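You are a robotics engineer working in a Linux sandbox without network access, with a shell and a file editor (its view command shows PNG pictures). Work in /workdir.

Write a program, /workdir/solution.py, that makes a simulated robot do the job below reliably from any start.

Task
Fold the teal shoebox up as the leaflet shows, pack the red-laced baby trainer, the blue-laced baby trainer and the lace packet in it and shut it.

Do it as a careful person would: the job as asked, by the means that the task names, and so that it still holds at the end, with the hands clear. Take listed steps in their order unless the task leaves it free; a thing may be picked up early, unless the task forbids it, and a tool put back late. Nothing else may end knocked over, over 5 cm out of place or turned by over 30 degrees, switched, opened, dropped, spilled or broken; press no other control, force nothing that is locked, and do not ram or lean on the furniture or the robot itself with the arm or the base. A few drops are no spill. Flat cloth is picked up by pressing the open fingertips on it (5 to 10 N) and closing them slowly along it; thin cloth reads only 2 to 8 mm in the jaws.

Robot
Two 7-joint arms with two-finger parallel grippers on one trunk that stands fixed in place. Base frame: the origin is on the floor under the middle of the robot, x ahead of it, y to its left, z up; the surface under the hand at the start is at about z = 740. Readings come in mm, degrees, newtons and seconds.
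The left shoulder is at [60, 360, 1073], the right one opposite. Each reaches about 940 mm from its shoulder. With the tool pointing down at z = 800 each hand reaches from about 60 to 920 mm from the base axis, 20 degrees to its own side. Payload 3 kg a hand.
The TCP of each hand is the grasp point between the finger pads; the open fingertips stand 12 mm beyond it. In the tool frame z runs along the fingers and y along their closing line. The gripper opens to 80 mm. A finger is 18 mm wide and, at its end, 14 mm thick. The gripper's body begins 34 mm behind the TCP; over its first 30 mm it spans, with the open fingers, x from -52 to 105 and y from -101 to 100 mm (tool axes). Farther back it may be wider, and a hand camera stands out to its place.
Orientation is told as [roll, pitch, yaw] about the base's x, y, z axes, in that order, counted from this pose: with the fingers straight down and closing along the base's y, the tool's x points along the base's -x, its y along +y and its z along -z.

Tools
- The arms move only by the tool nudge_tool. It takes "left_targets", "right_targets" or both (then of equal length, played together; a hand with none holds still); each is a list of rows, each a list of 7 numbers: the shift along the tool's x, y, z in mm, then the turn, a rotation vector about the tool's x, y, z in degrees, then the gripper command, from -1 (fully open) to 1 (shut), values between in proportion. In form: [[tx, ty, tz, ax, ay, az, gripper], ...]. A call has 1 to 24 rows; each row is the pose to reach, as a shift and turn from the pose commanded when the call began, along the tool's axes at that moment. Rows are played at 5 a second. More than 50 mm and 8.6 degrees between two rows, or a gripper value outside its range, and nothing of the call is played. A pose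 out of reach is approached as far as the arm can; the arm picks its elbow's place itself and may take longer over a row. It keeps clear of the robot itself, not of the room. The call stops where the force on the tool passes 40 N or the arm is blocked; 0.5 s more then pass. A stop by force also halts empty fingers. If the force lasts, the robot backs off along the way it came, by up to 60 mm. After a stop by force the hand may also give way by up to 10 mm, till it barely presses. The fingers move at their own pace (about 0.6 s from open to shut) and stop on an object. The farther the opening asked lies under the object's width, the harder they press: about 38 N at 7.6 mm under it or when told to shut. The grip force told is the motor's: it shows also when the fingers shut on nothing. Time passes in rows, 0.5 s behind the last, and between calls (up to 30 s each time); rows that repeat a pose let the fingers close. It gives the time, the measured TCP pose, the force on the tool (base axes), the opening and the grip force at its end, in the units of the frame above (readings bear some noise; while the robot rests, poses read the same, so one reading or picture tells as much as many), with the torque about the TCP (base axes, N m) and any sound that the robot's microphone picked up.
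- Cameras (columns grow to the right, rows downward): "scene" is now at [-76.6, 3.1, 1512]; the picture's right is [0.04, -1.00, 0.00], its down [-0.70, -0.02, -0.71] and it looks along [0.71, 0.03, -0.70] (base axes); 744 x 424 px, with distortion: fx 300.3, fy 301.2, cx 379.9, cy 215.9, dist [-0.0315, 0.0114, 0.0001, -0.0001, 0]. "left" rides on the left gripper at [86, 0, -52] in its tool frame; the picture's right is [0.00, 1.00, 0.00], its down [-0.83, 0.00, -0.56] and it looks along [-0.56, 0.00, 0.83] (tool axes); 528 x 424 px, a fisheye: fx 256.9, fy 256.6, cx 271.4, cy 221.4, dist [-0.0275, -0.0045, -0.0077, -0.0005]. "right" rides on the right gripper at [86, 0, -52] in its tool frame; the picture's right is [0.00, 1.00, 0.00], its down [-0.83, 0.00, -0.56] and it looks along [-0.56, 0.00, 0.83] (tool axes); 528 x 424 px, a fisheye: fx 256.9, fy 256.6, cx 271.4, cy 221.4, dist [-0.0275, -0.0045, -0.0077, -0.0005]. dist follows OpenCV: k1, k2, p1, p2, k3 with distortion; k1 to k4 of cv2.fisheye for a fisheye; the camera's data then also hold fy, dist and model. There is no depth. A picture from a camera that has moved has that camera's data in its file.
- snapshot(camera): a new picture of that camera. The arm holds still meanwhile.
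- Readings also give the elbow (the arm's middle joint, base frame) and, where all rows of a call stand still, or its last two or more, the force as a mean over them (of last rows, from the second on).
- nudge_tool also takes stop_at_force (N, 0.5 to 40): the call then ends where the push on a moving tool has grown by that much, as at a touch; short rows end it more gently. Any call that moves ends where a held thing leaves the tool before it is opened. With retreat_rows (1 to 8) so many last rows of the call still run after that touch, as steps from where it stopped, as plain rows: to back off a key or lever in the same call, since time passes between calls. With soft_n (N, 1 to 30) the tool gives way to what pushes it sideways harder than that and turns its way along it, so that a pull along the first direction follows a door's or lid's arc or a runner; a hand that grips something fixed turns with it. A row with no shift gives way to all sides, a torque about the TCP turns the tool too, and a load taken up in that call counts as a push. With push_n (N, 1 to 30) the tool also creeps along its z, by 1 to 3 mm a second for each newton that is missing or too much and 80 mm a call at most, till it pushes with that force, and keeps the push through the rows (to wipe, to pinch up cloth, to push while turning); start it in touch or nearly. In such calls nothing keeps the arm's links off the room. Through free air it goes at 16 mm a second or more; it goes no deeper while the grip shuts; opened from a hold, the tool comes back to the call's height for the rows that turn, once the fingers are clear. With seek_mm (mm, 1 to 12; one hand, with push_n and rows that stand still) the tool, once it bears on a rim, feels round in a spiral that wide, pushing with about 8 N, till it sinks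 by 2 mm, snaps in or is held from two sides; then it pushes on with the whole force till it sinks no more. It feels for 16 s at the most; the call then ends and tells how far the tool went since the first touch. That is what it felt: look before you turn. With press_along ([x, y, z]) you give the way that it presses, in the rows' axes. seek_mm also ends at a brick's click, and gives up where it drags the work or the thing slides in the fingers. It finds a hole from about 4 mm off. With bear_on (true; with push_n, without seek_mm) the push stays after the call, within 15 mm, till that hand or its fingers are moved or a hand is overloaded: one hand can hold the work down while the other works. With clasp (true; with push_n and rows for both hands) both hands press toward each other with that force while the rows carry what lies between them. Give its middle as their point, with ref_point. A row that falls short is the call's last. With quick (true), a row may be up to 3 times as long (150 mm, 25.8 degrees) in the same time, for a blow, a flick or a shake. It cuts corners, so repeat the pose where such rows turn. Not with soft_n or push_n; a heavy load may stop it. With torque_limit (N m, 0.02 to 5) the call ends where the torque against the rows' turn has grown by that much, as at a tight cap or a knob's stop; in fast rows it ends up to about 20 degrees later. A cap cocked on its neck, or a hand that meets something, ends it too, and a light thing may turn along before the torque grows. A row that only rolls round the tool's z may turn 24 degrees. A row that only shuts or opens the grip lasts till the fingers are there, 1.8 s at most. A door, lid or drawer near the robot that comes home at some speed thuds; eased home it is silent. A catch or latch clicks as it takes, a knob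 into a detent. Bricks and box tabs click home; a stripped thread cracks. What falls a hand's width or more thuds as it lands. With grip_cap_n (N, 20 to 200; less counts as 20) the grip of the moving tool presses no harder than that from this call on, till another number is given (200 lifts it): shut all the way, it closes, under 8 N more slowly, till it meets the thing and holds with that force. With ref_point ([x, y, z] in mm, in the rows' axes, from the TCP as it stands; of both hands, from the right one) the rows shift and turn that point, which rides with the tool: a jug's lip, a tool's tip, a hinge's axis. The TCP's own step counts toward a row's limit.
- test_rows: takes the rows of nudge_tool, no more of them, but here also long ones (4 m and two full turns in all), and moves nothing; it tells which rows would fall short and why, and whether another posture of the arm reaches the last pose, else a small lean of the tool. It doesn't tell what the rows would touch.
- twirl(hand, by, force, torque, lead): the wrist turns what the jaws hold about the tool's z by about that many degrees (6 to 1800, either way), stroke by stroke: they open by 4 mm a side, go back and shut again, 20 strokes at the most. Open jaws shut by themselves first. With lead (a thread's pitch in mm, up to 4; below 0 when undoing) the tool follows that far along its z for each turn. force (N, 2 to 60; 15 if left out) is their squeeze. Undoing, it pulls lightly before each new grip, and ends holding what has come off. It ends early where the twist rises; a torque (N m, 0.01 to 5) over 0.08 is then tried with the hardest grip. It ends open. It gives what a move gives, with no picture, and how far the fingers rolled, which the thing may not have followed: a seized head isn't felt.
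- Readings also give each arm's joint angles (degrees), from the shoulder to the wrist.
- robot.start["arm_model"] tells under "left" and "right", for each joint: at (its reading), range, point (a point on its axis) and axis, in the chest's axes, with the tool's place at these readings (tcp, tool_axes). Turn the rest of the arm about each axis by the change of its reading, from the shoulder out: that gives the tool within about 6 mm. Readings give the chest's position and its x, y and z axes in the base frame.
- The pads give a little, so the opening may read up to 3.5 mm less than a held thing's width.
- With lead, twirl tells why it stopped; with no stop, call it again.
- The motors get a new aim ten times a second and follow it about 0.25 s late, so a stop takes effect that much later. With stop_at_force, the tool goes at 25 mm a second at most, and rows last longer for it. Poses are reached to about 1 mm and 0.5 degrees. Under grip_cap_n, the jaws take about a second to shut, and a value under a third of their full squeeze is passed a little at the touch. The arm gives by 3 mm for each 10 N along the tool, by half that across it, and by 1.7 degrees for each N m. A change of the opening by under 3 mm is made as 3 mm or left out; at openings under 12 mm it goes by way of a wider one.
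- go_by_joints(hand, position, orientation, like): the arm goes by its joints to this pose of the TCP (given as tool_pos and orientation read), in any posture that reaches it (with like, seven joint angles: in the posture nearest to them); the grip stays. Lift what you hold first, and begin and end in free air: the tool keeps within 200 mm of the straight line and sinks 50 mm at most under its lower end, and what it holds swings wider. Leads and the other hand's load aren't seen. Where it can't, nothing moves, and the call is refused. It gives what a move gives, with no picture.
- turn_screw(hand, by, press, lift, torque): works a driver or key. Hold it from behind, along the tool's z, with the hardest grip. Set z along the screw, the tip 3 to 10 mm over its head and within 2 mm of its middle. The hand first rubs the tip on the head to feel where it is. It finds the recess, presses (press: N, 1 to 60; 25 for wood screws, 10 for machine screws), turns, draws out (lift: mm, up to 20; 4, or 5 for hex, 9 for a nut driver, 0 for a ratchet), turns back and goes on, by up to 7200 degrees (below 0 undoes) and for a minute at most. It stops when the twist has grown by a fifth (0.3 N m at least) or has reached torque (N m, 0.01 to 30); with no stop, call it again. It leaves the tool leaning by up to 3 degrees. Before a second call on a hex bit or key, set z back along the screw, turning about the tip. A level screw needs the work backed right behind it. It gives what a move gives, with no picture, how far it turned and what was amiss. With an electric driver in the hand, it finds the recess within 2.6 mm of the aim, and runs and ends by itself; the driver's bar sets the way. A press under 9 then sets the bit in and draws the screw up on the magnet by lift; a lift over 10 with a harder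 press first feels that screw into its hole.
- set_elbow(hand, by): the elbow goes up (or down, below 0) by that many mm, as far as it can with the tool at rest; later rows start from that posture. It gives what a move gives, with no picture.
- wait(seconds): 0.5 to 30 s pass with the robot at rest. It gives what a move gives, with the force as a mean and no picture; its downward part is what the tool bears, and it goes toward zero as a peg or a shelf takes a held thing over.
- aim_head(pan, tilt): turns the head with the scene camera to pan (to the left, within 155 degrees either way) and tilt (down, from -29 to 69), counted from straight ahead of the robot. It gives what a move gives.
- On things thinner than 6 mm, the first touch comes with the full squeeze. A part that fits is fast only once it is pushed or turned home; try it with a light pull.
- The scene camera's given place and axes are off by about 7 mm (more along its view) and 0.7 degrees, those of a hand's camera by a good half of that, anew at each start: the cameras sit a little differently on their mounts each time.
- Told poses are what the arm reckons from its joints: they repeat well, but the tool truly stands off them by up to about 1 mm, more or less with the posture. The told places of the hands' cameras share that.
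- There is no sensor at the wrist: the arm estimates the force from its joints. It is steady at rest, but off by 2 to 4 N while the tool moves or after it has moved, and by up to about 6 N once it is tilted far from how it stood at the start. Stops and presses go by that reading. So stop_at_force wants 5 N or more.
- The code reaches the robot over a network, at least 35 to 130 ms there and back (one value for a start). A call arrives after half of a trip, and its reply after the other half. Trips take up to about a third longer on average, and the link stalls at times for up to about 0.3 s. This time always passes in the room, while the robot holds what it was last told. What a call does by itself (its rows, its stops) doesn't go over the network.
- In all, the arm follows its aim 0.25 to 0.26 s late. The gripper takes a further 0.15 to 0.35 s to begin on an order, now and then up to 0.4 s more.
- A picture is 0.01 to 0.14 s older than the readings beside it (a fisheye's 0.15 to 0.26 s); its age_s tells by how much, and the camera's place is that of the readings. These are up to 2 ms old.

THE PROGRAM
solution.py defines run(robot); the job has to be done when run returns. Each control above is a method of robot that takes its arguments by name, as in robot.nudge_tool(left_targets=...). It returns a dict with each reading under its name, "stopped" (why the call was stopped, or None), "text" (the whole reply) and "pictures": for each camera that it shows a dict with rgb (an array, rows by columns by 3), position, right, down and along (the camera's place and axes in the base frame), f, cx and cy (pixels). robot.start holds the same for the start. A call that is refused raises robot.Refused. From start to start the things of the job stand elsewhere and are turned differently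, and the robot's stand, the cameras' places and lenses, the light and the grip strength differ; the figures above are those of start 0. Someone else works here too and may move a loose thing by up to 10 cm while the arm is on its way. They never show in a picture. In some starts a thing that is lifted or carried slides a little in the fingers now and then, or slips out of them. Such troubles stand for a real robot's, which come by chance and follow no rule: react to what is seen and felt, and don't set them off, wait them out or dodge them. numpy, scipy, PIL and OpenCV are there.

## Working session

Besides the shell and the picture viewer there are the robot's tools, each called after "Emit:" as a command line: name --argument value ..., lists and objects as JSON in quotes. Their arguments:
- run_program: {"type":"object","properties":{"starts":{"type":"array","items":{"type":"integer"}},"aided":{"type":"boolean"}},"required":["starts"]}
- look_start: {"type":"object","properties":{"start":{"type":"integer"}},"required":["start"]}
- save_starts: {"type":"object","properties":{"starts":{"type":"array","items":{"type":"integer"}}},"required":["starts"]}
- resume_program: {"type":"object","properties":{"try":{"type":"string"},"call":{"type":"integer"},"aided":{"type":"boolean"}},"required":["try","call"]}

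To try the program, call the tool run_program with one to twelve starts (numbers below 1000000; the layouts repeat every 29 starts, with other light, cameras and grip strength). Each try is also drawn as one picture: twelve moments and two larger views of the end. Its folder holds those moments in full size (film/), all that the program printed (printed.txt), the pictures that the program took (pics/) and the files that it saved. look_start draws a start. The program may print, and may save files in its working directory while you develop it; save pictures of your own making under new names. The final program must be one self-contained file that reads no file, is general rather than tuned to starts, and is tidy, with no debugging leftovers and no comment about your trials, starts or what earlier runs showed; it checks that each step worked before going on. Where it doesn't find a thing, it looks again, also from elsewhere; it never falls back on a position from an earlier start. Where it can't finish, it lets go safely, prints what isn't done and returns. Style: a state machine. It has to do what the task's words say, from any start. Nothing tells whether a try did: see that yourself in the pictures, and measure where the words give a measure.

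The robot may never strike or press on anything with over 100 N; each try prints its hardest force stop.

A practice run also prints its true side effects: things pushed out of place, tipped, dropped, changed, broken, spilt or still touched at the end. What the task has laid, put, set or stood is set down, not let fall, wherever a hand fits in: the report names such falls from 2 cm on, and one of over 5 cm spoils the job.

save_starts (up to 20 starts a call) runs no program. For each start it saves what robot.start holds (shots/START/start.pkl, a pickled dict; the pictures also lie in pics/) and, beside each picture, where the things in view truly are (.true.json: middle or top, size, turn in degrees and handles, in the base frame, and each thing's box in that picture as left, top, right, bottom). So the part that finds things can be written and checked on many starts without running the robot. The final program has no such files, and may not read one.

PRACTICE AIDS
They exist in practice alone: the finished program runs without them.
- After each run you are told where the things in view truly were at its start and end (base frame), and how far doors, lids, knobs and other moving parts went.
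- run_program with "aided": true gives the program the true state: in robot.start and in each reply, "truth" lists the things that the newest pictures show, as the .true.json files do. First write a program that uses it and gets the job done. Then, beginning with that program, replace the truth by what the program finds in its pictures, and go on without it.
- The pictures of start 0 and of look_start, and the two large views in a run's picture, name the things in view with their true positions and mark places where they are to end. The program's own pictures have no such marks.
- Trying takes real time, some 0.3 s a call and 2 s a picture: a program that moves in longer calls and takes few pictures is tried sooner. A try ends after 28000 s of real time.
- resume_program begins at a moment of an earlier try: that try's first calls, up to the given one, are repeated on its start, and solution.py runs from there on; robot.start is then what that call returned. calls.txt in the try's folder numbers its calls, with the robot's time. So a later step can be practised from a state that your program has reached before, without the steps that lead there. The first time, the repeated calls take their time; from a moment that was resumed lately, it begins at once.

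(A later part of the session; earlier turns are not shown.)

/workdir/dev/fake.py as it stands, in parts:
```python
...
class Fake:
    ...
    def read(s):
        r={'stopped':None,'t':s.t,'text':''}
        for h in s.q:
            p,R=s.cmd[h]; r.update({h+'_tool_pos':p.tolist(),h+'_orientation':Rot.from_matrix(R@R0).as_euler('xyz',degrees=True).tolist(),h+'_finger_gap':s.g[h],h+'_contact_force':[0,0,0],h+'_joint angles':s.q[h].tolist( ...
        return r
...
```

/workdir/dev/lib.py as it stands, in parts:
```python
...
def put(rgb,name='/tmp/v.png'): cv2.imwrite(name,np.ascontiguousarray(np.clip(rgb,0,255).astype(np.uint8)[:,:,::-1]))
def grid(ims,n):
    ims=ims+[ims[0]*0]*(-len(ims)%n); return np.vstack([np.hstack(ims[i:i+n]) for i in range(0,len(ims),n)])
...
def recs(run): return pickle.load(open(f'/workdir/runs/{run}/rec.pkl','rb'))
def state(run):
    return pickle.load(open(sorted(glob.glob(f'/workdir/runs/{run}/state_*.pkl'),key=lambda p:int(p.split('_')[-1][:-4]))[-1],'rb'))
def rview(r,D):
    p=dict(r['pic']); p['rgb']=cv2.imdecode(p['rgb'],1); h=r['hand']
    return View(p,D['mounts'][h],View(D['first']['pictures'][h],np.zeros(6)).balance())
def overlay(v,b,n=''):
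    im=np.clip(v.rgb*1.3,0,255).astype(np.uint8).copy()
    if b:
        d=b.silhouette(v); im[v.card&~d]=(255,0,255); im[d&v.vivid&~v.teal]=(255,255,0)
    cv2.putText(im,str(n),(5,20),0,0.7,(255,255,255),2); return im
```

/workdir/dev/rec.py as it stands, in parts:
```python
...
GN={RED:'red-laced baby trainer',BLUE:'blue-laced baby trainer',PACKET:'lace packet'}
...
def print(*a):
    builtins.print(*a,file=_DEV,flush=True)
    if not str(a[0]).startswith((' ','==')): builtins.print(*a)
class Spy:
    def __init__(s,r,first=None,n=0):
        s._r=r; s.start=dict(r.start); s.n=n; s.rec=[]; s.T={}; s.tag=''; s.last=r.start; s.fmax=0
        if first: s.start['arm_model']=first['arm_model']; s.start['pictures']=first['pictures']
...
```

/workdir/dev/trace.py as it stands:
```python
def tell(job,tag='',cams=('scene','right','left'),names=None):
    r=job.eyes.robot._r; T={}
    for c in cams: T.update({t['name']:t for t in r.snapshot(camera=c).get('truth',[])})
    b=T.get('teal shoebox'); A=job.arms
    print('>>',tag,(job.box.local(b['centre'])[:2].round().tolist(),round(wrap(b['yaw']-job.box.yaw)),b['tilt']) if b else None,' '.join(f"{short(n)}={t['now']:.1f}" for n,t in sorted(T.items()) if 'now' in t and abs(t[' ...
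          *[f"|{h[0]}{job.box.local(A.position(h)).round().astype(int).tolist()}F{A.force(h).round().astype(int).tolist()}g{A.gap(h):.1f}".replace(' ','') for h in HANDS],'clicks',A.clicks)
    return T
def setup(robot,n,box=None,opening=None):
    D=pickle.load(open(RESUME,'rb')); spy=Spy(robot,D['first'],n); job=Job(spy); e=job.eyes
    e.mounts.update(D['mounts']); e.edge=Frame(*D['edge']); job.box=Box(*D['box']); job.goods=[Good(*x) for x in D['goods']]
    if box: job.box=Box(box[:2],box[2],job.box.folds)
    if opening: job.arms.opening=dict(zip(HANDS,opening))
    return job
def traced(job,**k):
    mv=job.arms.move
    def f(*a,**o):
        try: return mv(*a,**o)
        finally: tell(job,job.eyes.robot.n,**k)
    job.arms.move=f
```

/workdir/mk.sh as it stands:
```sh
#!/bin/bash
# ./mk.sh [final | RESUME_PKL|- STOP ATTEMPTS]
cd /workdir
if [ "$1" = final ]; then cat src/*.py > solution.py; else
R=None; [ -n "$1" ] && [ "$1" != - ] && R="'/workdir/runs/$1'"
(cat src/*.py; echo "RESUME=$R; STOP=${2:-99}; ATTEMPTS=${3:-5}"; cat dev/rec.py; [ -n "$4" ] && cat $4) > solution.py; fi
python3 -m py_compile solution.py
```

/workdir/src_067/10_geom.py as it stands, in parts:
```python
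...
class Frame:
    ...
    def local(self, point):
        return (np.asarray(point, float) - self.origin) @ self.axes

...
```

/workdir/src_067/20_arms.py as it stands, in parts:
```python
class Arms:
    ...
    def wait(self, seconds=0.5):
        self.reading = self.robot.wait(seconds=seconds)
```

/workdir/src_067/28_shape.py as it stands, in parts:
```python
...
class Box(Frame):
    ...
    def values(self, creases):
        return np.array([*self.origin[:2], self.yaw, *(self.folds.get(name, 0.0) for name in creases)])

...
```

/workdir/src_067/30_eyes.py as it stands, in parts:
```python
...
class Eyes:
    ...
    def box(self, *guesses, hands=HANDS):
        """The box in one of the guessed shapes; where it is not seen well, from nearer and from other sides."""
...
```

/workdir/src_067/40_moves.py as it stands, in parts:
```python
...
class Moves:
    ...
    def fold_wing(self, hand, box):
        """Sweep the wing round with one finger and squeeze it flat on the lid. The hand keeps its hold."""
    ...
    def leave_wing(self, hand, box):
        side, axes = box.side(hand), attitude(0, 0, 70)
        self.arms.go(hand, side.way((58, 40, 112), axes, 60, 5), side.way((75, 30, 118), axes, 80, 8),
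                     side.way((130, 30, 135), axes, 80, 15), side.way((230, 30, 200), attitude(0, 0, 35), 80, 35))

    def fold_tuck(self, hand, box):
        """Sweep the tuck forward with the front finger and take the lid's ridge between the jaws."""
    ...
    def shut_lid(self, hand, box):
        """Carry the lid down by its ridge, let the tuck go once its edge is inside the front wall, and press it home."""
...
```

```bash
cd /workdir; sed -n '/== 7/,/== 8/p' runs/068_start0/dev.txt | cut -c1-200; echo; sed -n '/== 10/,$p' runs/068_start2/dev.txt | cut -c1-220
```

```text
== 7 pack the red-laced trainer call 269 t484  
  good 275 lace [ 660. -276.] -91 0 m0.6 ('err', [-1.3, -1.0], 0, 0)
  good 275 blue [ 776. -247.] 25 0 m0.4 ('err', [-0.6, 0.9], 2, 0)
  good 275 red- [775. 320.] -51 0 m0.4 ('err', [-1.2, 0.8], -2, 0)
  good 279 red- [775. 320.] -51 0 m0.6 ('err', [-0.5, 1.0], -2, 0)
  good 281 red- [774. 320.] -51 0 m0.6 ('err', [-0.4, 1.5], -2, 0)
  held 288 mid 19.7 sag -7.8 tilt 1.4 bias [-1.0, -12.0] gap 22.1 ('true', [1.6, 22.1, -18.7], 20)
  held 290 mid 19.6 sag -6.9 tilt 1.5 bias [-1.0, -12.0] gap 22.1 ('true', [1.5, 21.7, -19.2], 20)
  held 292 mid 19.2 sag -7.4 tilt 2.6 bias [-1.0, -12.0] gap 22.1 ('true', [1.6, 21.4, -18.8], 20)
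   TEXT 293 stopped in row 3 (left hand): the force on the tool changed by as much as was asked; the commanded pose now li
  packed [] [('red-', [-37, -6, 20], -1, 0)]
  box 309 [ 543. -112.] -90.8 ('err', [1.7, -0.5], -0.8) m0.029 lid=-0/2 tuck=2/1 back=92
  TROUBLE at 309 ('l', [-141.0, -2.0, 264.0], [2.0, 0.0, 1.0], 80.0, [28, 10, 6, 115, -1, 55, -55]) ('r', [140.0, 2.0, 265.0], [0.0, -1.0, -3.0], 79.8, [16, -5, -3, 134, 0, 51, -77])
Trying to pack the red-laced trainer: the red-laced trainer is not in the box.
  box 311 [ 543. -112.] -90.8 ('err', [1.8, -0.5], -0.8) m0.028 lid=0/2 tuck=2/1 back=91
== 7 pack the red-laced trainer call 312 t533  
  good 318 lace [ 660. -276.] -91 0 m0.7 ('err', [-0.9, -1.1], 0, 0)
  good 318 blue [ 776. -246.] 25 0 m0.5 ('err', [-0.9, 0.9], 2, 0)
  good 318 red- [538.  -1.] -90 90 m1.4 ('err', [0.6, 0.2], 0, 0)
  box 328 [522.  99.] -89.2 ('err', [2.1, -0.3], -0.2) m0.028 lid=-0/2 tuck=2/1 back=92
  good None
  TROUBLE at 332 ('l', [-251.0, 6.0, 265.0], [2.0, -1.0, -1.0], 80.0, [14, -10, -12, 139, -2, 50, -87]) ('r', [100.0, -6.0, 120.0], [0.0, -1.0, -0.0], 59.5, [37, 23, 1, 120, -1, 37, 39])
Trying to pack the red-laced trainer: the red-laced trainer is no longer where it was.
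  box 340 [522.  99.] -89.2 ('err', [2.5, -0.5], -0.2) m0.024 lid=0/2 tuck=1/1 back=91
== 7 pack the red-laced trainer call 341 t581  
  good 347 lace [ 660. -276.] 89 0 m0.7 ('err', [0.6, 1.1], 0, 0)
  good 347 blue [ 776. -246.] 25 0 m0.5 ('err', [-1.0, 0.7], 2, 0)
  good 347 red- [514. 206.] -83 0 m1.2 ('err', [-2.2, -0.8], -1, 0)
  box 357 [552. -68.] -89.2 ('err', [1.9, -0.3], -0.2) m0.026 lid=1/2 tuck=1/1 back=91
  good 361 red- [513. 207.] -84 0 m0.6 ('err', [-0.8, -0.0], -2, 0)
  good 363 red- [512. 208.] -84 0 m0.5 ('err', [-0.3, 0.6], -2, 0)
  held 369 mid 20.3 sag -0.1 tilt -0.0 bias [1.0, -8.0] gap 22.7 ('true', [0.6, 21.2, -8.5], 1)
  held 371 mid 20.4 sag -0.3 tilt -0.3 bias [1.0, -8.0] gap 22.7 ('true', [0.1, 21.8, -8.2], 0)
  held 373 mid 20.3 sag -0.3 tilt -0.1 bias [1.0, -8.0] gap 22.7 ('true', [0.1, 21.3, -8.0], 0)
  packed ['red-laced trainer'] [('red-', [-36, 2, 22], 1, 0)]
  box 384 [554. -68.] -90.6 ('err', [2.4, 0.2], -0.6) m0.036 lid=0/2 tuck=1/1 back=92
== 8 pack the blue-laced trainer call 385 t648  

== 10 pack the lace packet call 346 t602  
  good 352 lace [ 471. -309.] 5 0 m1.2 ('err', [0.2, 0.5], 0, 0)
  good 352 red- [493.  18.] -97 0 m1.7 ('err', [3.6, 1.3], -8, 0)
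  good 352 blue [499. -96.] -84 0 m1.9 ('err', [-7.9, -1.0], 7, 0)
  good 356 lace [ 471. -310.] 5 0 m0.5 ('err', [-0.1, 0.8], 0, 0)
  good 358 lace [ 471. -310.] -175 0 m0.5 ('err', [0.1, -0.8], 0, 0)
  held 364 mid 20.3 sag 1.2 tilt -1.4 bias [3.0, 3.0] gap 28.7 ('true', [0.3, 19.4, -13.3], 0)
   TEXT 365 stopped in row 8 (right hand): the held thing left the tool; the commanded pose is now the measured one
  TROUBLE at 365 ('l', [-327.0, 57.0, 265.0], [0.0, 2.0, 0.0], 80.0, [17, -5, -9, 134, -1, 51, 9]) ('r', [145.0, -21.0, 90.0], [-1.0, 1.0, -1.0], 22.7, [-4, 13, 25, 146, -14, 24, 32])
Trying to pack the lace packet: the thing has slipped out of the fingers.
  box 376 [495. -38.] -88.8 ('err', [1.3, 0.1], 0.2) m0.051 lid=0/1 tuck=17/15 back=91
== 10 pack the lace packet call 377 t649  
  good 383 lace [ 497. -213.] 91 0 m0.7 ('err', [0.6, 0.5], 0, 0)
  good 383 red- [493.  17.] -95 0 m2.0 ('err', [3.4, 1.4], -6, 0)
  good 383 blue [496. -91.] -84 90 m1.6 ('err', [-3.1, 0.8], 7, 0)
  box 392 [502.  26.] -89.9 ('err', [1.7, -0.9], 0.1) m0.060 lid=0/2 tuck=17/15 back=91
  good 396 lace [ 497. -212.] 91 0 m0.4 ('err', [0.2, 0.3], 0, 0)
  good 398 lace [ 497. -212.] 91 0 m0.4 ('err', [0.3, -0.0], 0, 0)
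  held 404 mid 20.0 sag 0.3 tilt -0.0 bias [-0.0, -2.0] gap 28.8 ('true', [-0.2, 20.1, -11.1], 0)
  held 406 mid 19.8 sag -0.1 tilt 1.0 bias [-0.0, -2.0] gap 28.8 ('true', [-0.3, 20.5, -11.5], 0)
  held 408 mid 19.8 sag -0.2 tilt 1.1 bias [-0.0, -2.0] gap 28.8 ('true', [-0.1, 20.7, -10.7], 0)
  packed ['red-laced trainer', 'blue-laced trainer', 'lace packet'] [('red-', [-53, -1, 22], 0, 0), ('blue', [49, 0, 22], 0, 0), ('lace', [0, 3, 11], 180, 0)]
  box 419 [502.  24.] -89.3 ('err', [1.6, 0.0], -0.3) m0.071 lid=0/2 tuck=16/15 back=91
== 11 fold the wings in and shut the lid call 420 t712  
  box 439 [506.  19.] -86.8 ('err', [1.1, 0.2], -0.8) m0.035 lid=-2/0 tuck=9/7 back=92/90 Lwing=166/172 Rwing=92/93
  box 458 [508.   6.] -79.9 ('err', [1.4, -0.5], 0.1) m0.037 lid=40/40 tuck=65/63 back=92 Lwing=90/103
  TROUBLE at 458 ('l', [-151.0, 25.0, 264.0], [1.0, 1.0, 1.0], 80.0, [22, -6, 2, 135, 0, 51, -66]) ('r', [125.0, -25.0, 265.0], [-0.0, 1.0, -1.0], 79.7, [27, -3, 1, 131, 0, 52, -62])
Trying to fold the wings in and shut the lid: the crease 'lid' is not folded far enough.
  box 462 [509.   7.] -79.8 ('err', [1.5, -0.4], 0.2) m0.039 lid=40/40 tuck=65/63 back=92 Lwing=90/103
== 11 fold the wings in and shut the lid call 463 t788  
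  box 479 [536. 102.] -82.3 ('err', [1.1, -0.5], -0.3) m0.039 lid=40/40 tuck=64/63 back=91 Lwing=90/103
  TROUBLE at 485 ('l', [-248.0, 34.0, 265.0], [0.0, 1.0, 1.0], 80.0, [11, -8, -10, 137, -2, 51, -88]) ('r', [-0.0, 56.0, 208.0], [0.0, 2.0, -2.0], 0.0, [33, 32, 7, 93, 9, 49, -64])
Trying to fold the wings in and shut the lid: the tuck is not between the fingers.
  box 493 [564. 112.] -81.8 ('err', [0.4, -0.4], -0.8) m0.049 lid=33/34 tuck=65/63 back=90 Lwing=90/103
== 11 fold the wings in and shut the lid call 494 t844  
  box 517 [582. 203.] -88.5 ('err', [0.5, -0.7], 0.5) m0.030 lid=37/38 tuck=65/63 back=90 Lwing=90/103
  TROUBLE at 523 ('l', [-249.0, 7.0, 266.0], [0.0, 1.0, 0.0], 80.0, [4, 1, -14, 126, 0, 52, -40]) ('r', [1.0, 56.0, 208.0], [-1.0, 2.0, -1.0], 0.0, [38, 53, 9, 57, 3, 62, -50])
Trying to fold the wings in and shut the lid: the tuck is not between the fingers.
Not done: fold the wings in and shut the lid.
```

```bash
cd /workdir && awk '$1>=359 && $1<=376 || $1>=421 && $1<=456' runs/068_start2/log.txt; echo; awk '$1>=421 && $1<=456' runs/068_start22/log.txt | tail -22;  sed -n '/== 11/,$p' runs/068_start{22,3,0}/dev.txt | grep -A3 "== 11"
```

```text
359 nudge t618 r[252,-32,22]F[-1,1,-1]g59.8
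360 nudge t620 r[252,-32,22]F[-1,1,-1]g28.8
362 nudge t622 r[252,-33,45]F[0,1,-2]g28.7
363 nudge t625 r[266,-31,45]F[0,1,-1]g28.7
365 nudge t627 r[145,-21,90]F[-1,1,-1]g22.7 STOP
366 nudge t630 r[265,-30,100]F[0,2,0]g0.0
367 nudge t634 r[264,-30,19]F[-2,0,-1]g0.0
368 nudge t636 r[264,-30,19]F[-2,0,-1]g10.0
369 nudge t638 r[265,-30,88]F[0,1,-2]g70.3
370 nudge t641 r[325,-32,265]F[-1,1,-2]g70.3
371 go_by t643 l[-327,57,265]F[0,1,1]g80.0 r[139,-3,264]F[-1,0,-3]g70.3
372 nudge t644 r[140,-3,265]F[0,0,-1]g80.0
373 go_by t647 l[-140,3,265]F[1,2,1]g80.0 r[140,-3,265]F[0,0,-1]g80.0
374 nudge t648 l[-141,2,266]F[1,1,0]g80.0
421 nudge t714 l[-249,4,266]F[0,0,0]g79.4
422 go_by t716 l[-249,4,266]F[0,0,1]g79.4 r[16,41,270]F[0,1,-2]g80.0
423 nudge t718 r[15,42,270]F[0,1,-1]g70.0
424 nudge t721 r[-1,56,208]F[0,2,-3]g1.8
425 nudge t723 l[-240,90,266]F[1,1,0]g79.4
426 go_by t725 l[-210,129,151]F[3,0,1]g79.4 r[-1,56,208]F[-1,1,-2]g1.8
427 nudge t726 l[-210,131,151]F[3,0,1]g79.4
428 nudge t730 l[-63,78,111]F[3,2,2]g79.6
429 nudge t733 l[-57,54,111]F[3,2,0]g5.3
430 nudge t735 r[0,56,269]F[0,3,-1]g69.6
431 nudge t737 r[240,90,265]F[-1,3,-2]g69.6
432 go_by t739 l[-56,55,111]F[3,0,2]g5.0 r[210,129,150]F[-2,4,-1]g69.6
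433 nudge t741 r[210,131,150]F[-1,3,-2]g79.6
434 nudge t745 r[63,77,112]F[-2,4,-3]g79.7
435 nudge t748 r[58,56,113]F[1,1,-2]g5.8
436 nudge t751 r[231,31,201]F[-1,4,-2]g79.7
437 go_by t754 l[-56,55,111]F[3,1,1]g5.0 r[141,-2,265]F[0,1,-2]g79.7
438 nudge t754 r[140,-2,265]F[1,2,-2]g79.7
440 go_by t756 l[-59,53,111]F[3,2,2]g5.0 r[40,135,270]F[0,2,-1]g79.7
441 nudge t757 r[40,135,270]F[1,2,-2]g79.7
442 nudge t762 r[10,46,175]F[0,0,1]g50.4
443 nudge t766 l[-230,31,200]F[2,1,0]g80.0
444 nudge t770 r[10,-14,100]F[-3,2,4]g56.0
445 nudge t771 r[10,-18,94]F[-1,-2,10]g56.2
446 nudge t773 r[10,-24,92]F[1,-1,6]g69.8
447 nudge t775 r[9,-26,86]F[-6,-6,32]g69.1
448 nudge t776 r[9,-26,86]F[-4,-4,26]g69.4
449 nudge t776 r[9,-26,86]F[0,-2,18]g69.8
450 nudge t777 r[9,-26,87]F[0,0,17]g69.7
451 nudge t778 r[9,-26,87]F[3,0,14]g70.0
452 nudge t780 r[150,-21,220]F[-1,1,-2]g79.7
453 go_by t781 l[-230,30,200]F[2,1,2]g80.0 r[140,-8,265]F[-1,1,-1]g79.7
454 nudge t782 r[140,-8,265]F[-1,1,-1]g79.7
455 go_by t784 l[-140,8,266]F[1,2,1]g80.0 r[140,-8,265]F[0,1,-2]g79.7
456 nudge t785 l[-140,8,264]F[1,1,1]g80.0

427 nudge t717 r[211,130,150]F[1,-1,-1]g80.1
428 nudge t721 r[64,76,113]F[-2,-3,0]g80.1
429 nudge t724 r[60,55,113]F[3,-5,0]g5.4
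430 nudge t728 r[231,30,201]F[0,0,-1]g80.1
431 go_by t730 l[-56,54,113]F[1,3,1]g5.3 r[140,-1,266]F[0,-2,0]g80.1
432 nudge t731 r[141,-2,264]F[1,-1,0]g80.1
434 go_by t732 l[-58,54,113]F[1,3,2]g5.3 r[39,135,270]F[0,-1,1]g80.1
435 nudge t733 r[41,135,270]F[0,-1,0]g80.1
436 nudge t738 r[11,47,174]F[2,-1,2]g49.6
437 nudge t742 l[-230,30,199]F[0,1,-1]g80.1
438 nudge t746 r[10,-13,99]F[-2,-2,5]g55.1
439 nudge t748 r[10,-18,90]F[-2,-2,6]g55.4
440 nudge t749 r[10,-25,88]F[3,0,1]g69.9
441 nudge t751 r[10,-28,70]F[0,0,3]g69.7
442 nudge t752 r[10,-28,70]F[0,-1,5]g69.5
443 nudge t752 r[10,-28,70]F[0,-1,7]g69.7
444 nudge t753 r[10,-28,69]F[0,-2,10]g69.5
445 nudge t755 r[151,-20,220]F[0,0,0]g79.7
446 go_by t756 l[-230,29,200]F[0,0,-2]g80.1 r[140,-6,265]F[0,-1,-1]g79.7
447 nudge t757 r[140,-6,265]F[0,-1,-1]g79.7
448 go_by t759 l[-140,6,265]F[-1,-1,0]g80.1 r[140,-6,265]F[2,0,0]g79.7
449 nudge t760 l[-140,6,265]F[-1,0,1]g80.1
== 11 fold the wings in and shut the lid call 414 t690  
  box 433 [498.  -9.] -87.7 ('err', [0.7, 1.0], -0.7) m0.037 lid=-1/0 tuck=1/-0 back=91/89 Lwing=167/172 Rwing=92/93
  box 451 [498.  -9.] -86.8 ('err', [1.1, 1.2], 0.2) m0.015 lid=89 back=92
The box is folded, packed and shut.
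--
== 11 fold the wings in and shut the lid call 371 t621  
  box 390 [551. -38.] -88.8 ('err', [1.3, -0.1], -0.8) m0.057 lid=-0/1 tuck=1/-0 back=91/89 Lwing=172/172 Rwing=92/93
  box 409 [551. -36.] -87.8 ('err', [0.6, 0.6], 0.2) m0.042 lid=88 back=92
The box is folded, packed and shut.
--
== 11 fold the wings in and shut the lid call 476 t786  
  box 495 [556.  -4.] -86.6 ('err', [1.3, -0.1], -0.6) m0.055 lid=-1/1 tuck=1/-0 back=91/90 Lwing=166/172 Rwing=92/93
  box 514 [555.  -4.] -86.3 ('err', [1.7, 0.0], -0.3) m0.034 lid=89 back=92
The box is folded, packed and shut.
```

```bash
cd /workdir && python3 - <<'E'
exec(open('dev/lib.py').read())
ims=[]
for run,ns in (('068_start0',(284,288,292)),('068_start2',(439,457,458))):
    R=recs(run); D=state(run); print([r['n'] for r in R if r['n']>270][:12])
    for r in R:
        if r['n'] in ns: ims.append(overlay(rview(r,D),None,r['n']))
put(grid(ims,3))
E
```

```text
[274, 275, 279, 281, 284, 288, 290, 292, 296, 302, 303, 308]
[271, 273, 276, 280, 282, 284, 288, 294, 295, 301, 302, 307]
```

View /tmp/v.png

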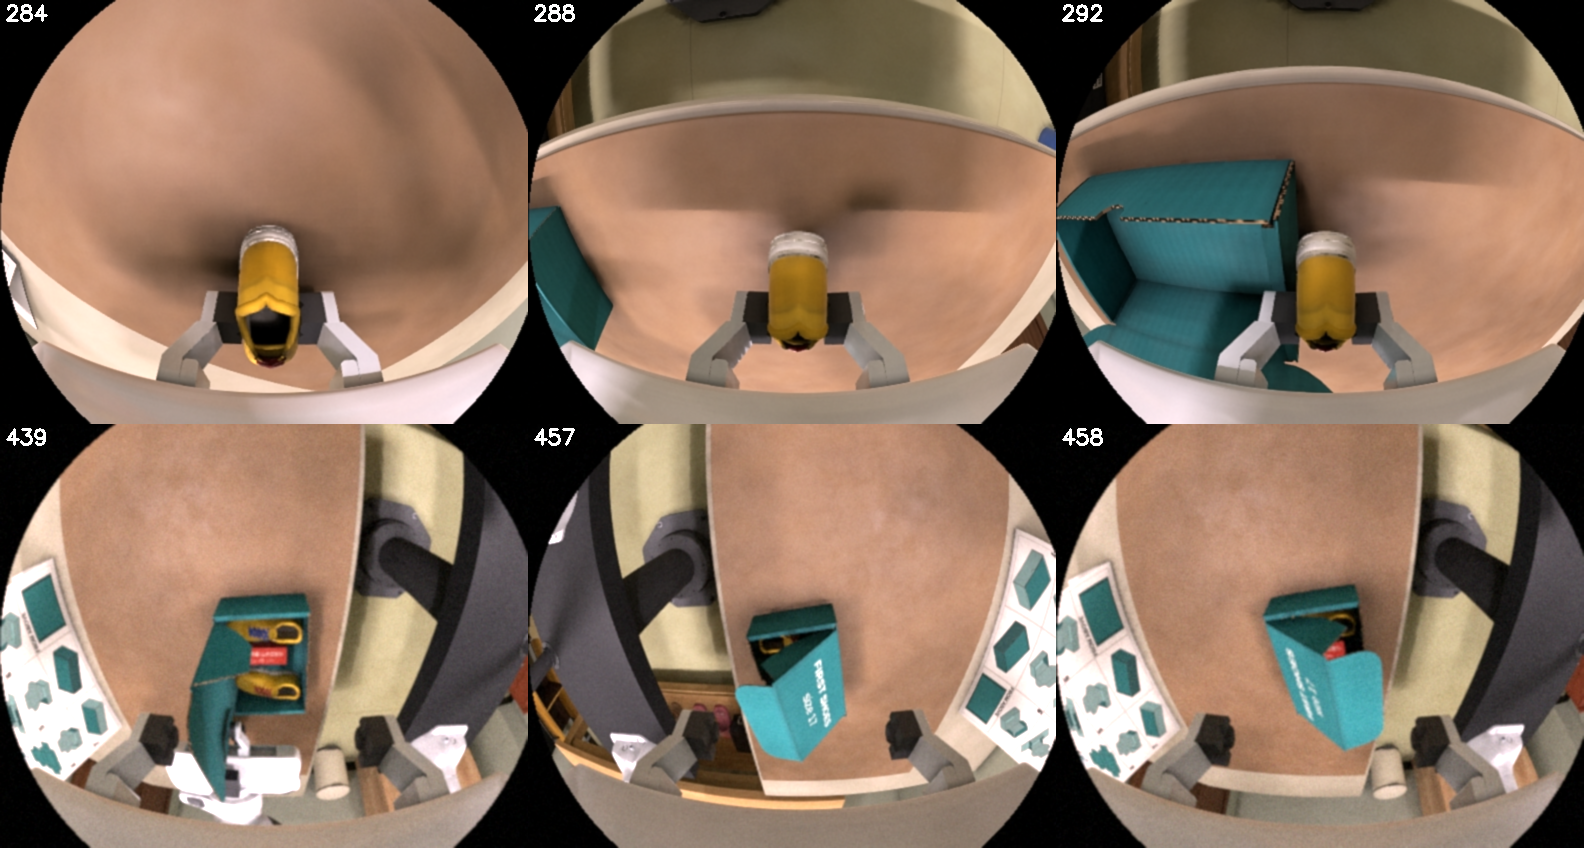

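```bash
cd /workdir && cat > /tmp/e.py <<'E'
def run(robot):
    job=setup(robot,439,(506,19,-86.8),(0,80)); m=job.moves
    tell(job,'start',cams=('scene','right'))
    traced(job,cams=('scene','left'),names=('lid','tuck','Lwing','Rwing','back','front'))
    m.fold_tuck("right", job.box); m.leave_wing("left", job.box); 
    T=tell(job,'x'); print('  ',[(n[:4],job.box.local(t['centre']).round().tolist(),t['yaw']) for n,t in T.items() if n in GN.values()])
    m.shut_lid("right", job.box)
E
cat dev/trace.py /tmp/e.py > /tmp/x.py; ./mk.sh 068_start2/state_420.pkl 99 1 /tmp/x.py
```

```text
(no output)
```

Emit:
resume_program --try "068_start2" --call 439 --aided true

```text
start 2: the program crashed; ended at 757 s after 3 calls; force stops 1, the hardest at 40 N; side effects: baby box lid is still touched; baby box left dust is still touched; picture: runs/069_start2/film.png
truly, at the start (base frame, mm): teal shoebox middle [637.0, -75.0, 747.0], turned 47.0 degrees; red-laced baby trainer middle [750.0, 226.0, 766.0], turned -160.0 degrees; teal shoebox inside top [634.0, -72.0, 748.0], turned 47.0 degrees; blue-laced baby trainer middle [749.0, -272.0, 766.0], turned 107.0 degrees; lace packet middle [470.0, -310.0, 755.0], turned 5.0 degrees; teal shoebox left inner wall middle [516.0, -202.0, 747.0], turned to -0.0 degrees (shut 90.0, open 0.0); teal shoebox left wall top middle [537.0, -180.0, 747.0], turned to -0.0 degrees (shut 90.0, open 0.0); teal shoebox left front ear middle [623.0, -210.0, 747.0], turned to -0.0 degrees (shut 90.0, open 0.0); teal shoebox left outer wall middle [558.0, -158.0, 747.0], turned to 0.0 degrees (shut 90.0, open 0.0); teal shoebox left back ear middle [503.0, -96.0, 747.0], turned to 0.0 degrees (shut 90.0, open 0.0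); teal shoebox right lid wing middle [582.0, 113.0, 747.0], turned to 0.0 degrees (shut 90.0, open 0.0); teal shoebox tuck flap middle [457.0, 96.0, 747.0], turned to 0.0 degrees (shut 90.0, open 0.0); teal shoebox lid middle [515.0, 41.0, 747.0], turned to 0.0 degrees (shut 90.0, open 0.0); teal shoebox front wall middle [698.0, -133.0, 747.0], turned to 0.0 degrees (shut 90.0, open 0.0); teal shoebox back wall middle [576.0, -17.0, 747.0], turned to -0.0 degrees (shut 90.0, open 0.0); teal shoebox right back ear middle [651.0, 60.0, 747.0], turned to 0.0 degrees (shut 90.0, open 0.0)
truly, at the end (base frame, mm): teal shoebox middle [505.0, 19.0, 747.0], turned -86.0 degrees; red-laced baby trainer middle [504.0, 77.0, 768.0], turned -89.0 degrees; teal shoebox inside top [509.0, 19.0, 748.0], turned -86.0 degrees; blue-laced baby trainer middle [509.0, -27.0, 768.0], turned -88.0 degrees; lace packet middle [513.0, 22.0, 757.0], turned 92.0 degrees; teal shoebox left lid wing middle [555.0, 79.0, 861.0], turned to 172.0 degrees (shut 90.0, open 0.0); teal shoebox lid middle [562.0, 23.0, 859.0], turned to 0.3 degrees (shut 90.0, open 0.0); teal shoebox left wall top middle [499.0, 103.0, 804.0], turned to 88.7 degrees (shut 90.0, open 0.0); teal shoebox left back ear middle [531.0, 105.0, 774.0], turned to 89.5 degrees (shut 90.0, open 0.0); teal shoebox back wall middle [561.0, 23.0, 776.0], turned to 89.5 degrees (shut 90.0, open 0.0); teal shoebox tuck flap middle [559.0, 23.0, 939.0], turned to 7.0 degrees (shut 90.0, open 0.0); teal shoebox left inner wall middle [499.0, 100.0, 776.0], turned to 91.6 degrees (shut 90.0, open 0.0); teal shoebox left outer wall middle [499.0, 105.0, 776.0], turned to 89.6 degrees (shut 90.0, open 0.0); teal shoebox left front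 ear middle [468.0, 100.0, 774.0], turned to 89.5 degrees (shut 90.0, open 0.0); teal shoebox right lid wing middle [546.0, -55.0, 861.0], turned to 92.6 degrees (shut 90.0, open 0.0); packing kit board middle [614.0, 3.0, 743.0], turned -90.0 degrees
truly, parts that move: teal shoebox left inner wall turns from 90 (shut) to 0 (open) degrees: -0 at the start, -0 to 106.8 on the way, 91.6 at the end; teal shoebox left wall top turns from 90 (shut) to 0 (open) degrees: -0 at the start, -0.1 to 103.8 on the way, 88.7 at the end; teal shoebox left front ear turns from 90 (shut) to 0 (open) degrees: -0 at the start, -0 to 172 on the way, 89.5 at the end; teal shoebox left outer wall turns from 90 (shut) to 0 (open) degrees: 0 at the start, -3.2 to 90.4 on the way, 89.6 at the end; teal shoebox left back ear turns from 90 (shut) to 0 (open) degrees: 0 at the start, -35.8 to 164.6 on the way, 89.5 at the end; teal shoebox right lid wing turns from 90 (shut) to 0 (open) degrees: 0 at the start, 0 to 172 on the way, 92.6 at the end; teal shoebox tuck flap turns from 90 (shut) to 0 (open) degrees: 0 at the start, -0.2 to 16.9 on the way, 7 at the end; teal shoebox lid turns from 90 (shut) to 0 (open) degrees: 0 at the start, -1.2 to 13.3 on the way, 0.3 at the end
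>> start ([-0.0, -1.0], 1, 0) back=89.5 Lbe=89.5 Lfe=89.5 Lin=91.6 Lwing=172.0 Lout=89.6 Ltop=88.7 Rwing=92.6 tuck=7.0 |l[-59,53,111]F[3,2,1]g5.0 |r[134,-12,265]F[0,2,-2]g79.7 clicks 0
Traceback (most recent call last):
  File "solution.py", line 1509, in run
    m.fold_tuck("right", job.box); m.leave_wing("left", job.box);
    ~~~~~~~~~~~^^^^^^^^^^^^^^^^^^
  File "solution.py", line 1039, in fold_tuck
    arms.swing(hand, side.way((40, 135, 270), axes, 80), (25, 5, -5, 135, 10, 45, -60))
    ~~~~~~~~~~^^^^^^^^^^^^^^^^^^^^^^^^^^^^^^^^^^^^^^^^^^^^^^^^^^^^^^^^^^^^^^^^^^^^^^^^^
  File "solution.py", line 292, in swing
    self.reading = self.robot.go_by_joints(hand=hand, position=way.position.tolist(),
                   ~~~~~~~~~~~~~~~~~~~~~~~^^^^^^^^^^^^^^^^^^^^^^^^^^^^^^^^^^^^^^^^^^^
  File "solution.py", line 1416, in g
    s.last=o; b=getattr(s,'job',None); b=b and b.box
                                               ^^^^^
AttributeError: 'function' object has no attribute 'box'
```

```bash
cd /workdir && sed -i "s/s.last=r.start; s.fmax=0/s.last=r.start; s.job=None/" dev/rec.py && sed -i "s/job=Job(spy); e=job.eyes/job=Job(spy); spy.job=job; e=job.eyes/" dev/trace.py && cat dev/trace.py /tmp/e.py > /tmp/x.py; ./mk.sh 068_start2/state_420.pkl 99 1 /tmp/x.py; tail -8 solution.py
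```

```text
    job.arms.move=f
def run(robot):
    job=setup(robot,439,(506,19,-86.8),(0,80)); m=job.moves
    tell(job,'start',cams=('scene','right'))
    traced(job,cams=('scene','left'),names=('lid','tuck','Lwing','Rwing','back','front'))
    m.fold_tuck("right", job.box); m.leave_wing("left", job.box); 
    T=tell(job,'x'); print('  ',[(n[:4],job.box.local(t['centre']).round().tolist(),t['yaw']) for n,t in T.items() if n in GN.values()])
    m.shut_lid("right", job.box)
```

Emit:
resume_program --try "068_start2" --call 439 --aided true

```text
start 2: the program ran to its end; ended at 784 s after 42 calls; force stops 0; side effects: none; picture: runs/070_start2/film.png
truly, at the start (base frame, mm): teal shoebox middle [637.0, -75.0, 747.0], turned 47.0 degrees; red-laced baby trainer middle [750.0, 226.0, 766.0], turned -160.0 degrees; teal shoebox inside top [634.0, -72.0, 748.0], turned 47.0 degrees; blue-laced baby trainer middle [749.0, -272.0, 766.0], turned 107.0 degrees; lace packet middle [470.0, -310.0, 755.0], turned 5.0 degrees; teal shoebox left inner wall middle [516.0, -202.0, 747.0], turned to -0.0 degrees (shut 90.0, open 0.0); teal shoebox left wall top middle [537.0, -180.0, 747.0], turned to -0.0 degrees (shut 90.0, open 0.0); teal shoebox left front ear middle [623.0, -210.0, 747.0], turned to -0.0 degrees (shut 90.0, open 0.0); teal shoebox left outer wall middle [558.0, -158.0, 747.0], turned to 0.0 degrees (shut 90.0, open 0.0); teal shoebox left back ear middle [503.0, -96.0, 747.0], turned to 0.0 degrees (shut 90.0, open 0.0); teal shoebox right lid wing middle [582.0, 113.0, 747.0], turned to 0.0 degrees (shut 90.0, open 0.0); teal shoebox tuck flap middle [457.0, 96.0, 747.0], turned to 0.0 degrees (shut 90.0, open 0.0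); teal shoebox lid middle [515.0, 41.0, 747.0], turned to 0.0 degrees (shut 90.0, open 0.0); teal shoebox front wall middle [698.0, -133.0, 747.0], turned to 0.0 degrees (shut 90.0, open 0.0); teal shoebox back wall middle [576.0, -17.0, 747.0], turned to -0.0 degrees (shut 90.0, open 0.0); teal shoebox right back ear middle [651.0, 60.0, 747.0], turned to 0.0 degrees (shut 90.0, open 0.0)
truly, at the end (base frame, mm): teal shoebox middle [506.0, 6.0, 747.0], turned -82.0 degrees; red-laced baby trainer middle [499.0, 61.0, 768.0], turned -86.0 degrees; teal shoebox inside top [510.0, 6.0, 748.0], turned -82.0 degrees; blue-laced baby trainer middle [510.0, -41.0, 768.0], turned -85.0 degrees; lace packet middle [512.0, 10.0, 757.0], turned 96.0 degrees; teal shoebox right lid wing middle [518.0, -70.0, 832.0], turned to 92.5 degrees (shut 90.0, open 0.0); teal shoebox tuck flap middle [464.0, 0.0, 879.0], turned to 63.7 degrees (shut 90.0, open 0.0); teal shoebox right wall top middle [517.0, -77.0, 804.0], turned to 88.4 degrees (shut 90.0, open 0.0); teal shoebox lid middle [524.0, 8.0, 845.0], turned to 41.0 degrees (shut 90.0, open 0.0); teal shoebox right outer wall middle [517.0, -79.0, 776.0], turned to 89.5 degrees (shut 90.0, open 0.0); teal shoebox right inner wall middle [516.0, -74.0, 776.0], turned to 90.9 degrees (shut 90.0, open 0.0); teal shoebox left lid wing middle [498.0, 78.0, 833.0], turned to 103.3 degrees (shut 90.0, open 0.0); teal shoebox left wall top middle [495.0, 89.0, 804.0], turned to 88.7 degrees (shut 90.0, open 0.0); teal shoebox left outer wall middle [494.0, 91.0, 776.0], turned to 89.6 degrees (shut 90.0, open 0.0); teal shoebox front wall middle [450.0, -2.0, 775.0], turned to 89.2 degrees (shut 90.0, open 0.0); packing kit board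 middle [614.0, 3.0, 743.0], turned -90.0 degrees
truly, parts that move: teal shoebox left inner wall turns from 90 (shut) to 0 (open) degrees: -0 at the start, -0 to 91.6 on the way, 91.6 at the end; teal shoebox left wall top turns from 90 (shut) to 0 (open) degrees: -0 at the start, -0 to 88.7 on the way, 88.7 at the end; teal shoebox left front ear turns from 90 (shut) to 0 (open) degrees: -0 at the start, -0 to -0 on the way, -0 at the end; teal shoebox left outer wall turns from 90 (shut) to 0 (open) degrees: 0 at the start, 0 to 89.6 on the way, 89.6 at the end; teal shoebox left back ear turns from 90 (shut) to 0 (open) degrees: 0 at the start, 0 to 0 on the way, 0 at the end; teal shoebox right lid wing turns from 90 (shut) to 0 (open) degrees: 0 at the start, 0 to 92.6 on the way, 92.5 at the end; teal shoebox tuck flap turns from 90 (shut) to 0 (open) degrees: 0 at the start, 0 to 110.2 on the way, 63.7 at the end; teal shoebox lid turns from 90 (shut) to 0 (open) degrees: 0 at the start, 0 to 69.2 on the way, 41 at the end
>> start ([-0.0, -1.0], 1, 0) back=89.5 front=89.9 Lin=91.6 Lwing=172.0 Lout=89.6 Ltop=88.7 Rwing=92.6 Rtop=88.4 tuck=7.0 |l[-59,54,111]F[3,2,1]g5.0 |r[134,-12,265]F[0,2,-2]g79.7 clicks 0
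>> 441 ([-0.0, -1.0], 1, 0) back=89.5 front=89.9 Lwing=172.0 Rwing=92.6 tuck=7.0 |l[-59,54,111]F[4,2,2]g5.0 |r[40,135,270]F[-2,2,-1]g79.7 clicks 0
>> 442 ([0.0, 0.0], 1, 0) back=89.8 front=89.9 Lwing=172.0 Rwing=92.6 tuck=100.1 |l[-59,54,111]F[5,2,2]g5.0 |r[11,46,175]F[0,0,0]g49.4 clicks 0
>> 443 ([0.0, 1.0], 2, 0) back=89.3 front=89.9 Lwing=103.5 Rwing=92.6 tuck=99.7 |l[-230,30,200]F[3,0,2]g80.0 |r[10,46,174]F[-1,2,0]g49.6 clicks 0
>> x ([0.0, 1.0], 2, 0) back=89.3 front=89.9 Lin=91.6 Lwing=103.5 Ltop=88.7 Rin=90.9 Rwing=92.6 Rout=89.5 Rtop=88.4 tuck=99.7 |l[-230,30,200]F[3,0,2]g80.0 |r[10,46,174]F[-1,2,0]g49.6 clicks 0
>> 444 ([-1.0, 4.0], 1, 0) back=90.6 front=89.9 Lwing=103.3 lid=57.5 Rwing=92.6 tuck=110.1 |l[-230,31,200]F[3,2,2]g80.0 |r[10,-13,99]F[-1,2,4]g55.3 clicks 0
>> 445 ([-1.0, 4.0], 1, 0) back=91.4 front=89.9 Lwing=103.4 lid=62.4 Rwing=92.6 tuck=107.9 |l[-230,31,200]F[3,1,2]g80.0 |r[10,-16,94]F[-1,2,9]g55.6 clicks 0
>> 446 ([-1.0, 1.0], 1, 0) back=91.4 front=88.9 Lwing=103.4 lid=62.9 Rwing=92.6 tuck=103.5 |l[-230,31,200]F[3,2,2]g80.0 |r[10,-23,92]F[4,0,6]g70.1 clicks 0
>> 447 ([-1.0, 0.0], 1, 0) back=91.3 front=89.0 Lwing=104.8 lid=68.7 Rwing=92.6 tuck=102.9 |l[-229,30,200]F[3,2,2]g80.0 |r[10,-25,86]F[-4,-5,30]g69.4 clicks 0
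>> 448 ([-1.0, 0.0], 1, 0) back=91.4 front=89.0 Lwing=106.2 lid=69.1 Rwing=92.6 tuck=102.8 |l[-230,30,200]F[3,1,2]g80.0 |r[10,-26,86]F[-2,-3,25]g69.7 clicks 0
>> 449 ([-1.0, 0.0], 1, 0) back=91.3 front=89.0 Lwing=106.9 lid=69.2 Rwing=92.6 tuck=102.7 |l[-230,30,200]F[3,2,2]g80.0 |r[10,-26,86]F[1,-1,19]g70.0 clicks 0
>> 450 ([-1.0, 0.0], 1, 0) back=91.2 front=89.0 Lwing=107.4 lid=69.2 Rwing=92.6 tuck=102.6 |l[-230,31,200]F[3,2,2]g80.0 |r[10,-25,86]F[2,0,17]g70.1 clicks 0
>> 451 ([-1.0, 0.0], 1, 0) back=91.3 front=89.0 Lwing=107.9 lid=69.1 Rwing=92.6 tuck=102.7 |l[-230,31,200]F[3,2,2]g80.0 |r[10,-26,86]F[3,0,15]g70.2 clicks 0
>> 452 ([13.0, -1.0], 5, 0) back=90.5 front=89.2 Lwing=103.3 lid=41.0 Rwing=92.5 tuck=63.7 |l[-230,31,200]F[4,1,1]g80.0 |r[151,-19,219]F[0,2,-2]g79.9 clicks 0
```

```bash
cd /workdir; cat > /tmp/e.py <<'E'
def run(robot):
    job=setup(robot,439,(506,19,-86.8),(0,80)); m=job.moves; A=job.arms
    for hold in (0,8,10,20):
        m.fold_wing("right",job.box)
        if hold: A.wait(hold)
        m.leave_wing("right",job.box); tell(job,'hold %d t%.0f'%(hold,A.reading['t']),cams=('scene',),names=('Rwing','Lwing','lid'))
    m.leave_wing("left",job.box); tell(job,'t%.0f'%A.reading['t'],cams=('scene',),names=('Rwing','Lwing','lid'))
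    A.wait(20); tell(job,'t%.0f'%A.reading['t'],cams=('scene',),names=('Rwing','Lwing','lid'))
E
cat dev/trace.py /tmp/e.py > /tmp/x.py; ./mk.sh 068_start2/state_420.pkl 99 1 /tmp/x.py; grep -h "== 2" runs/068_*/dev.txt; grep -h -A5 "== 0" runs/068_*/dev.txt | grep -v "==" | cut -c1-100 | head -0
```

```text
== 2 raise the back wall call 104 t155 strokes 9 [([638, 46], -89), ([592, 9], -88), ([598, 3], -75), ([593, 1], -59), ([588, 0], -44), ([587, 1], -28), ([592, 4], -17), ([583, 1], -3), ([530, 11], -1)] 
== 2 raise the back wall call 98 t142 strokes 8 [([601, -41], 47), ([547, -10], 47), ([541, -5], 29), ([531, 3], 16), ([528, 6], 0), ([466, 15], 0), ([414, 21], 0), ([433, 20], 0)] 
== 2 raise the back wall call 118 t172 strokes 12 [([551, 8], -90), ([516, -3], -91), ([515, -3], -90), ([525, -3], -75), ([526, -1], -62), ([533, 2], -47), ([532, 0], -30), ([527, -1], -14), ([527, 3], -2), ([468, 12], -1), ([410, 21], 0), ([424, 20], 0)] 
== 2 raise the back wall call 99 t141 strokes 8 [([646, 2], 41), ([584, 0], 40), ([538, 0], 40), ([543, 1], 23), ([533, 3], 12), ([540, 3], 4), ([487, 17], 0), ([473, 21], 0)] 
```

Emit:
resume_program --try "068_start2" --call 439 --aided true

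```text
start 2: the program ran to its end; ended at 883 s after 35 calls; force stops 0; side effects: none; picture: runs/071_start2/film.png
truly, at the start (base frame, mm): teal shoebox middle [637.0, -75.0, 747.0], turned 47.0 degrees; red-laced baby trainer middle [750.0, 226.0, 766.0], turned -160.0 degrees; teal shoebox inside top [634.0, -72.0, 748.0], turned 47.0 degrees; blue-laced baby trainer middle [749.0, -272.0, 766.0], turned 107.0 degrees; lace packet middle [470.0, -310.0, 755.0], turned 5.0 degrees; teal shoebox left inner wall middle [516.0, -202.0, 747.0], turned to -0.0 degrees (shut 90.0, open 0.0); teal shoebox left wall top middle [537.0, -180.0, 747.0], turned to -0.0 degrees (shut 90.0, open 0.0); teal shoebox left front ear middle [623.0, -210.0, 747.0], turned to -0.0 degrees (shut 90.0, open 0.0); teal shoebox left outer wall middle [558.0, -158.0, 747.0], turned to 0.0 degrees (shut 90.0, open 0.0); teal shoebox left back ear middle [503.0, -96.0, 747.0], turned to 0.0 degrees (shut 90.0, open 0.0); teal shoebox right lid wing middle [582.0, 113.0, 747.0], turned to 0.0 degrees (shut 90.0, open 0.0); teal shoebox tuck flap middle [457.0, 96.0, 747.0], turned to 0.0 degrees (shut 90.0, open 0.0); teal shoebox lid middle [515.0, 41.0, 747.0], turned to 0.0 degrees (shut 90.0, open 0.0); teal shoebox front wall middle [698.0, -133.0, 747.0], turned to 0.0 degrees (shut 90.0, open 0.0); teal shoebox back wall middle [576.0, -17.0, 747.0], turned to -0.0 degrees (shut 90.0, open 0.0); teal shoebox right back ear middle [651.0, 60.0, 747.0], turned to 0.0 degrees (shut 90.0, open 0.0)
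truly, at the end (base frame, mm): teal shoebox middle [503.0, 18.0, 747.0], turned -86.0 degrees; red-laced baby trainer middle [501.0, 74.0, 768.0], turned -87.0 degrees; teal shoebox inside top [507.0, 18.0, 748.0], turned -86.0 degrees; blue-laced baby trainer middle [509.0, -32.0, 768.0], turned -86.0 degrees; lace packet middle [512.0, 19.0, 757.0], turned 93.0 degrees; teal shoebox right lid wing middle [543.0, -52.0, 860.0], turned to 103.5 degrees (shut 90.0, open 0.0); teal shoebox left lid wing middle [533.0, 92.0, 860.0], turned to 103.6 degrees (shut 90.0, open 0.0); teal shoebox right wall top middle [509.0, -66.0, 804.0], turned to 88.4 degrees (shut 90.0, open 0.0); teal shoebox left wall top middle [498.0, 101.0, 804.0], turned to 88.6 degrees (shut 90.0, open 0.0); teal shoebox right outer wall middle [509.0, -68.0, 776.0], turned to 89.5 degrees (shut 90.0, open 0.0); teal shoebox left outer wall middle [497.0, 103.0, 776.0], turned to 89.5 degrees (shut 90.0, open 0.0); teal shoebox right inner wall middle [509.0, -63.0, 776.0], turned to 90.9 degrees (shut 90.0, open 0.0); teal shoebox left inner wall middle [498.0, 99.0, 776.0], turned to 91.4 degrees (shut 90.0, open 0.0); teal shoebox tuck flap middle [554.0, 21.0, 939.0], turned to 7.0 degrees (shut 90.0, open 0.0); teal shoebox lid middle [559.0, 21.0, 859.0], turned to 1.5 degrees (shut 90.0, open 0.0); teal shoebox back wall middle [560.0, 21.0, 776.0], turned to 89.5 degrees (shut 90.0, open 0.0)
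truly, parts that move: teal shoebox left inner wall turns from 90 (shut) to 0 (open) degrees: -0 at the start, -0 to 91.6 on the way, 91.4 at the end; teal shoebox left wall top turns from 90 (shut) to 0 (open) degrees: -0 at the start, -0 to 88.7 on the way, 88.6 at the end; teal shoebox left front ear turns from 90 (shut) to 0 (open) degrees: -0 at the start, -0 to -0 on the way, -0 at the end; teal shoebox left outer wall turns from 90 (shut) to 0 (open) degrees: 0 at the start, 0 to 89.6 on the way, 89.5 at the end; teal shoebox left back ear turns from 90 (shut) to 0 (open) degrees: 0 at the start, 0 to 0 on the way, 0 at the end; teal shoebox right lid wing turns from 90 (shut) to 0 (open) degrees: 0 at the start, 0 to 172 on the way, 103.5 at the end; teal shoebox tuck flap turns from 90 (shut) to 0 (open) degrees: 0 at the start, 0 to 7 on the way, 7 at the end; teal shoebox lid turns from 90 (shut) to 0 (open) degrees: 0 at the start, 0 to 1.5 on the way, 1.5 at the end
>> hold 0 t771 ([-0.0, -2.0], 1, 0) Lwing=172.0 Rwing=98.2 |l[-59,53,111]F[3,2,2]g5.0 |r[231,30,200]F[0,3,-1]g80.0 clicks 0
>> hold 8 t795 ([-0.0, -1.0], 1, 0) Lwing=172.0 Rwing=103.3 |l[-59,53,111]F[4,0,2]g5.0 |r[231,30,200]F[0,2,-4]g79.8 clicks 0
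>> hold 10 t821 ([-0.0, -1.0], 1, 0) Lwing=172.0 Rwing=103.5 |l[-59,53,111]F[4,1,1]g5.0 |r[230,30,199]F[1,3,-1]g80.0 clicks 0
>> hold 20 t857 ([1.0, -1.0], 1, 0) Lwing=172.0 Rwing=103.5 |l[-59,53,111]F[4,0,3]g5.0 |r[230,30,201]F[0,4,-2]g79.4 clicks 0
>> t862 ([1.0, -3.0], 1, 0) Lwing=103.6 Rwing=103.5 |l[-230,30,199]F[1,1,1]g80.0 |r[230,30,201]F[-2,5,-2]g79.4 clicks 0
>> t882 ([1.0, -3.0], 1, 0) Lwing=103.6 Rwing=103.5 |l[-230,30,199]F[1,1,1]g80.0 |r[230,30,201]F[-2,5,-2]g79.4 clicks 0
```

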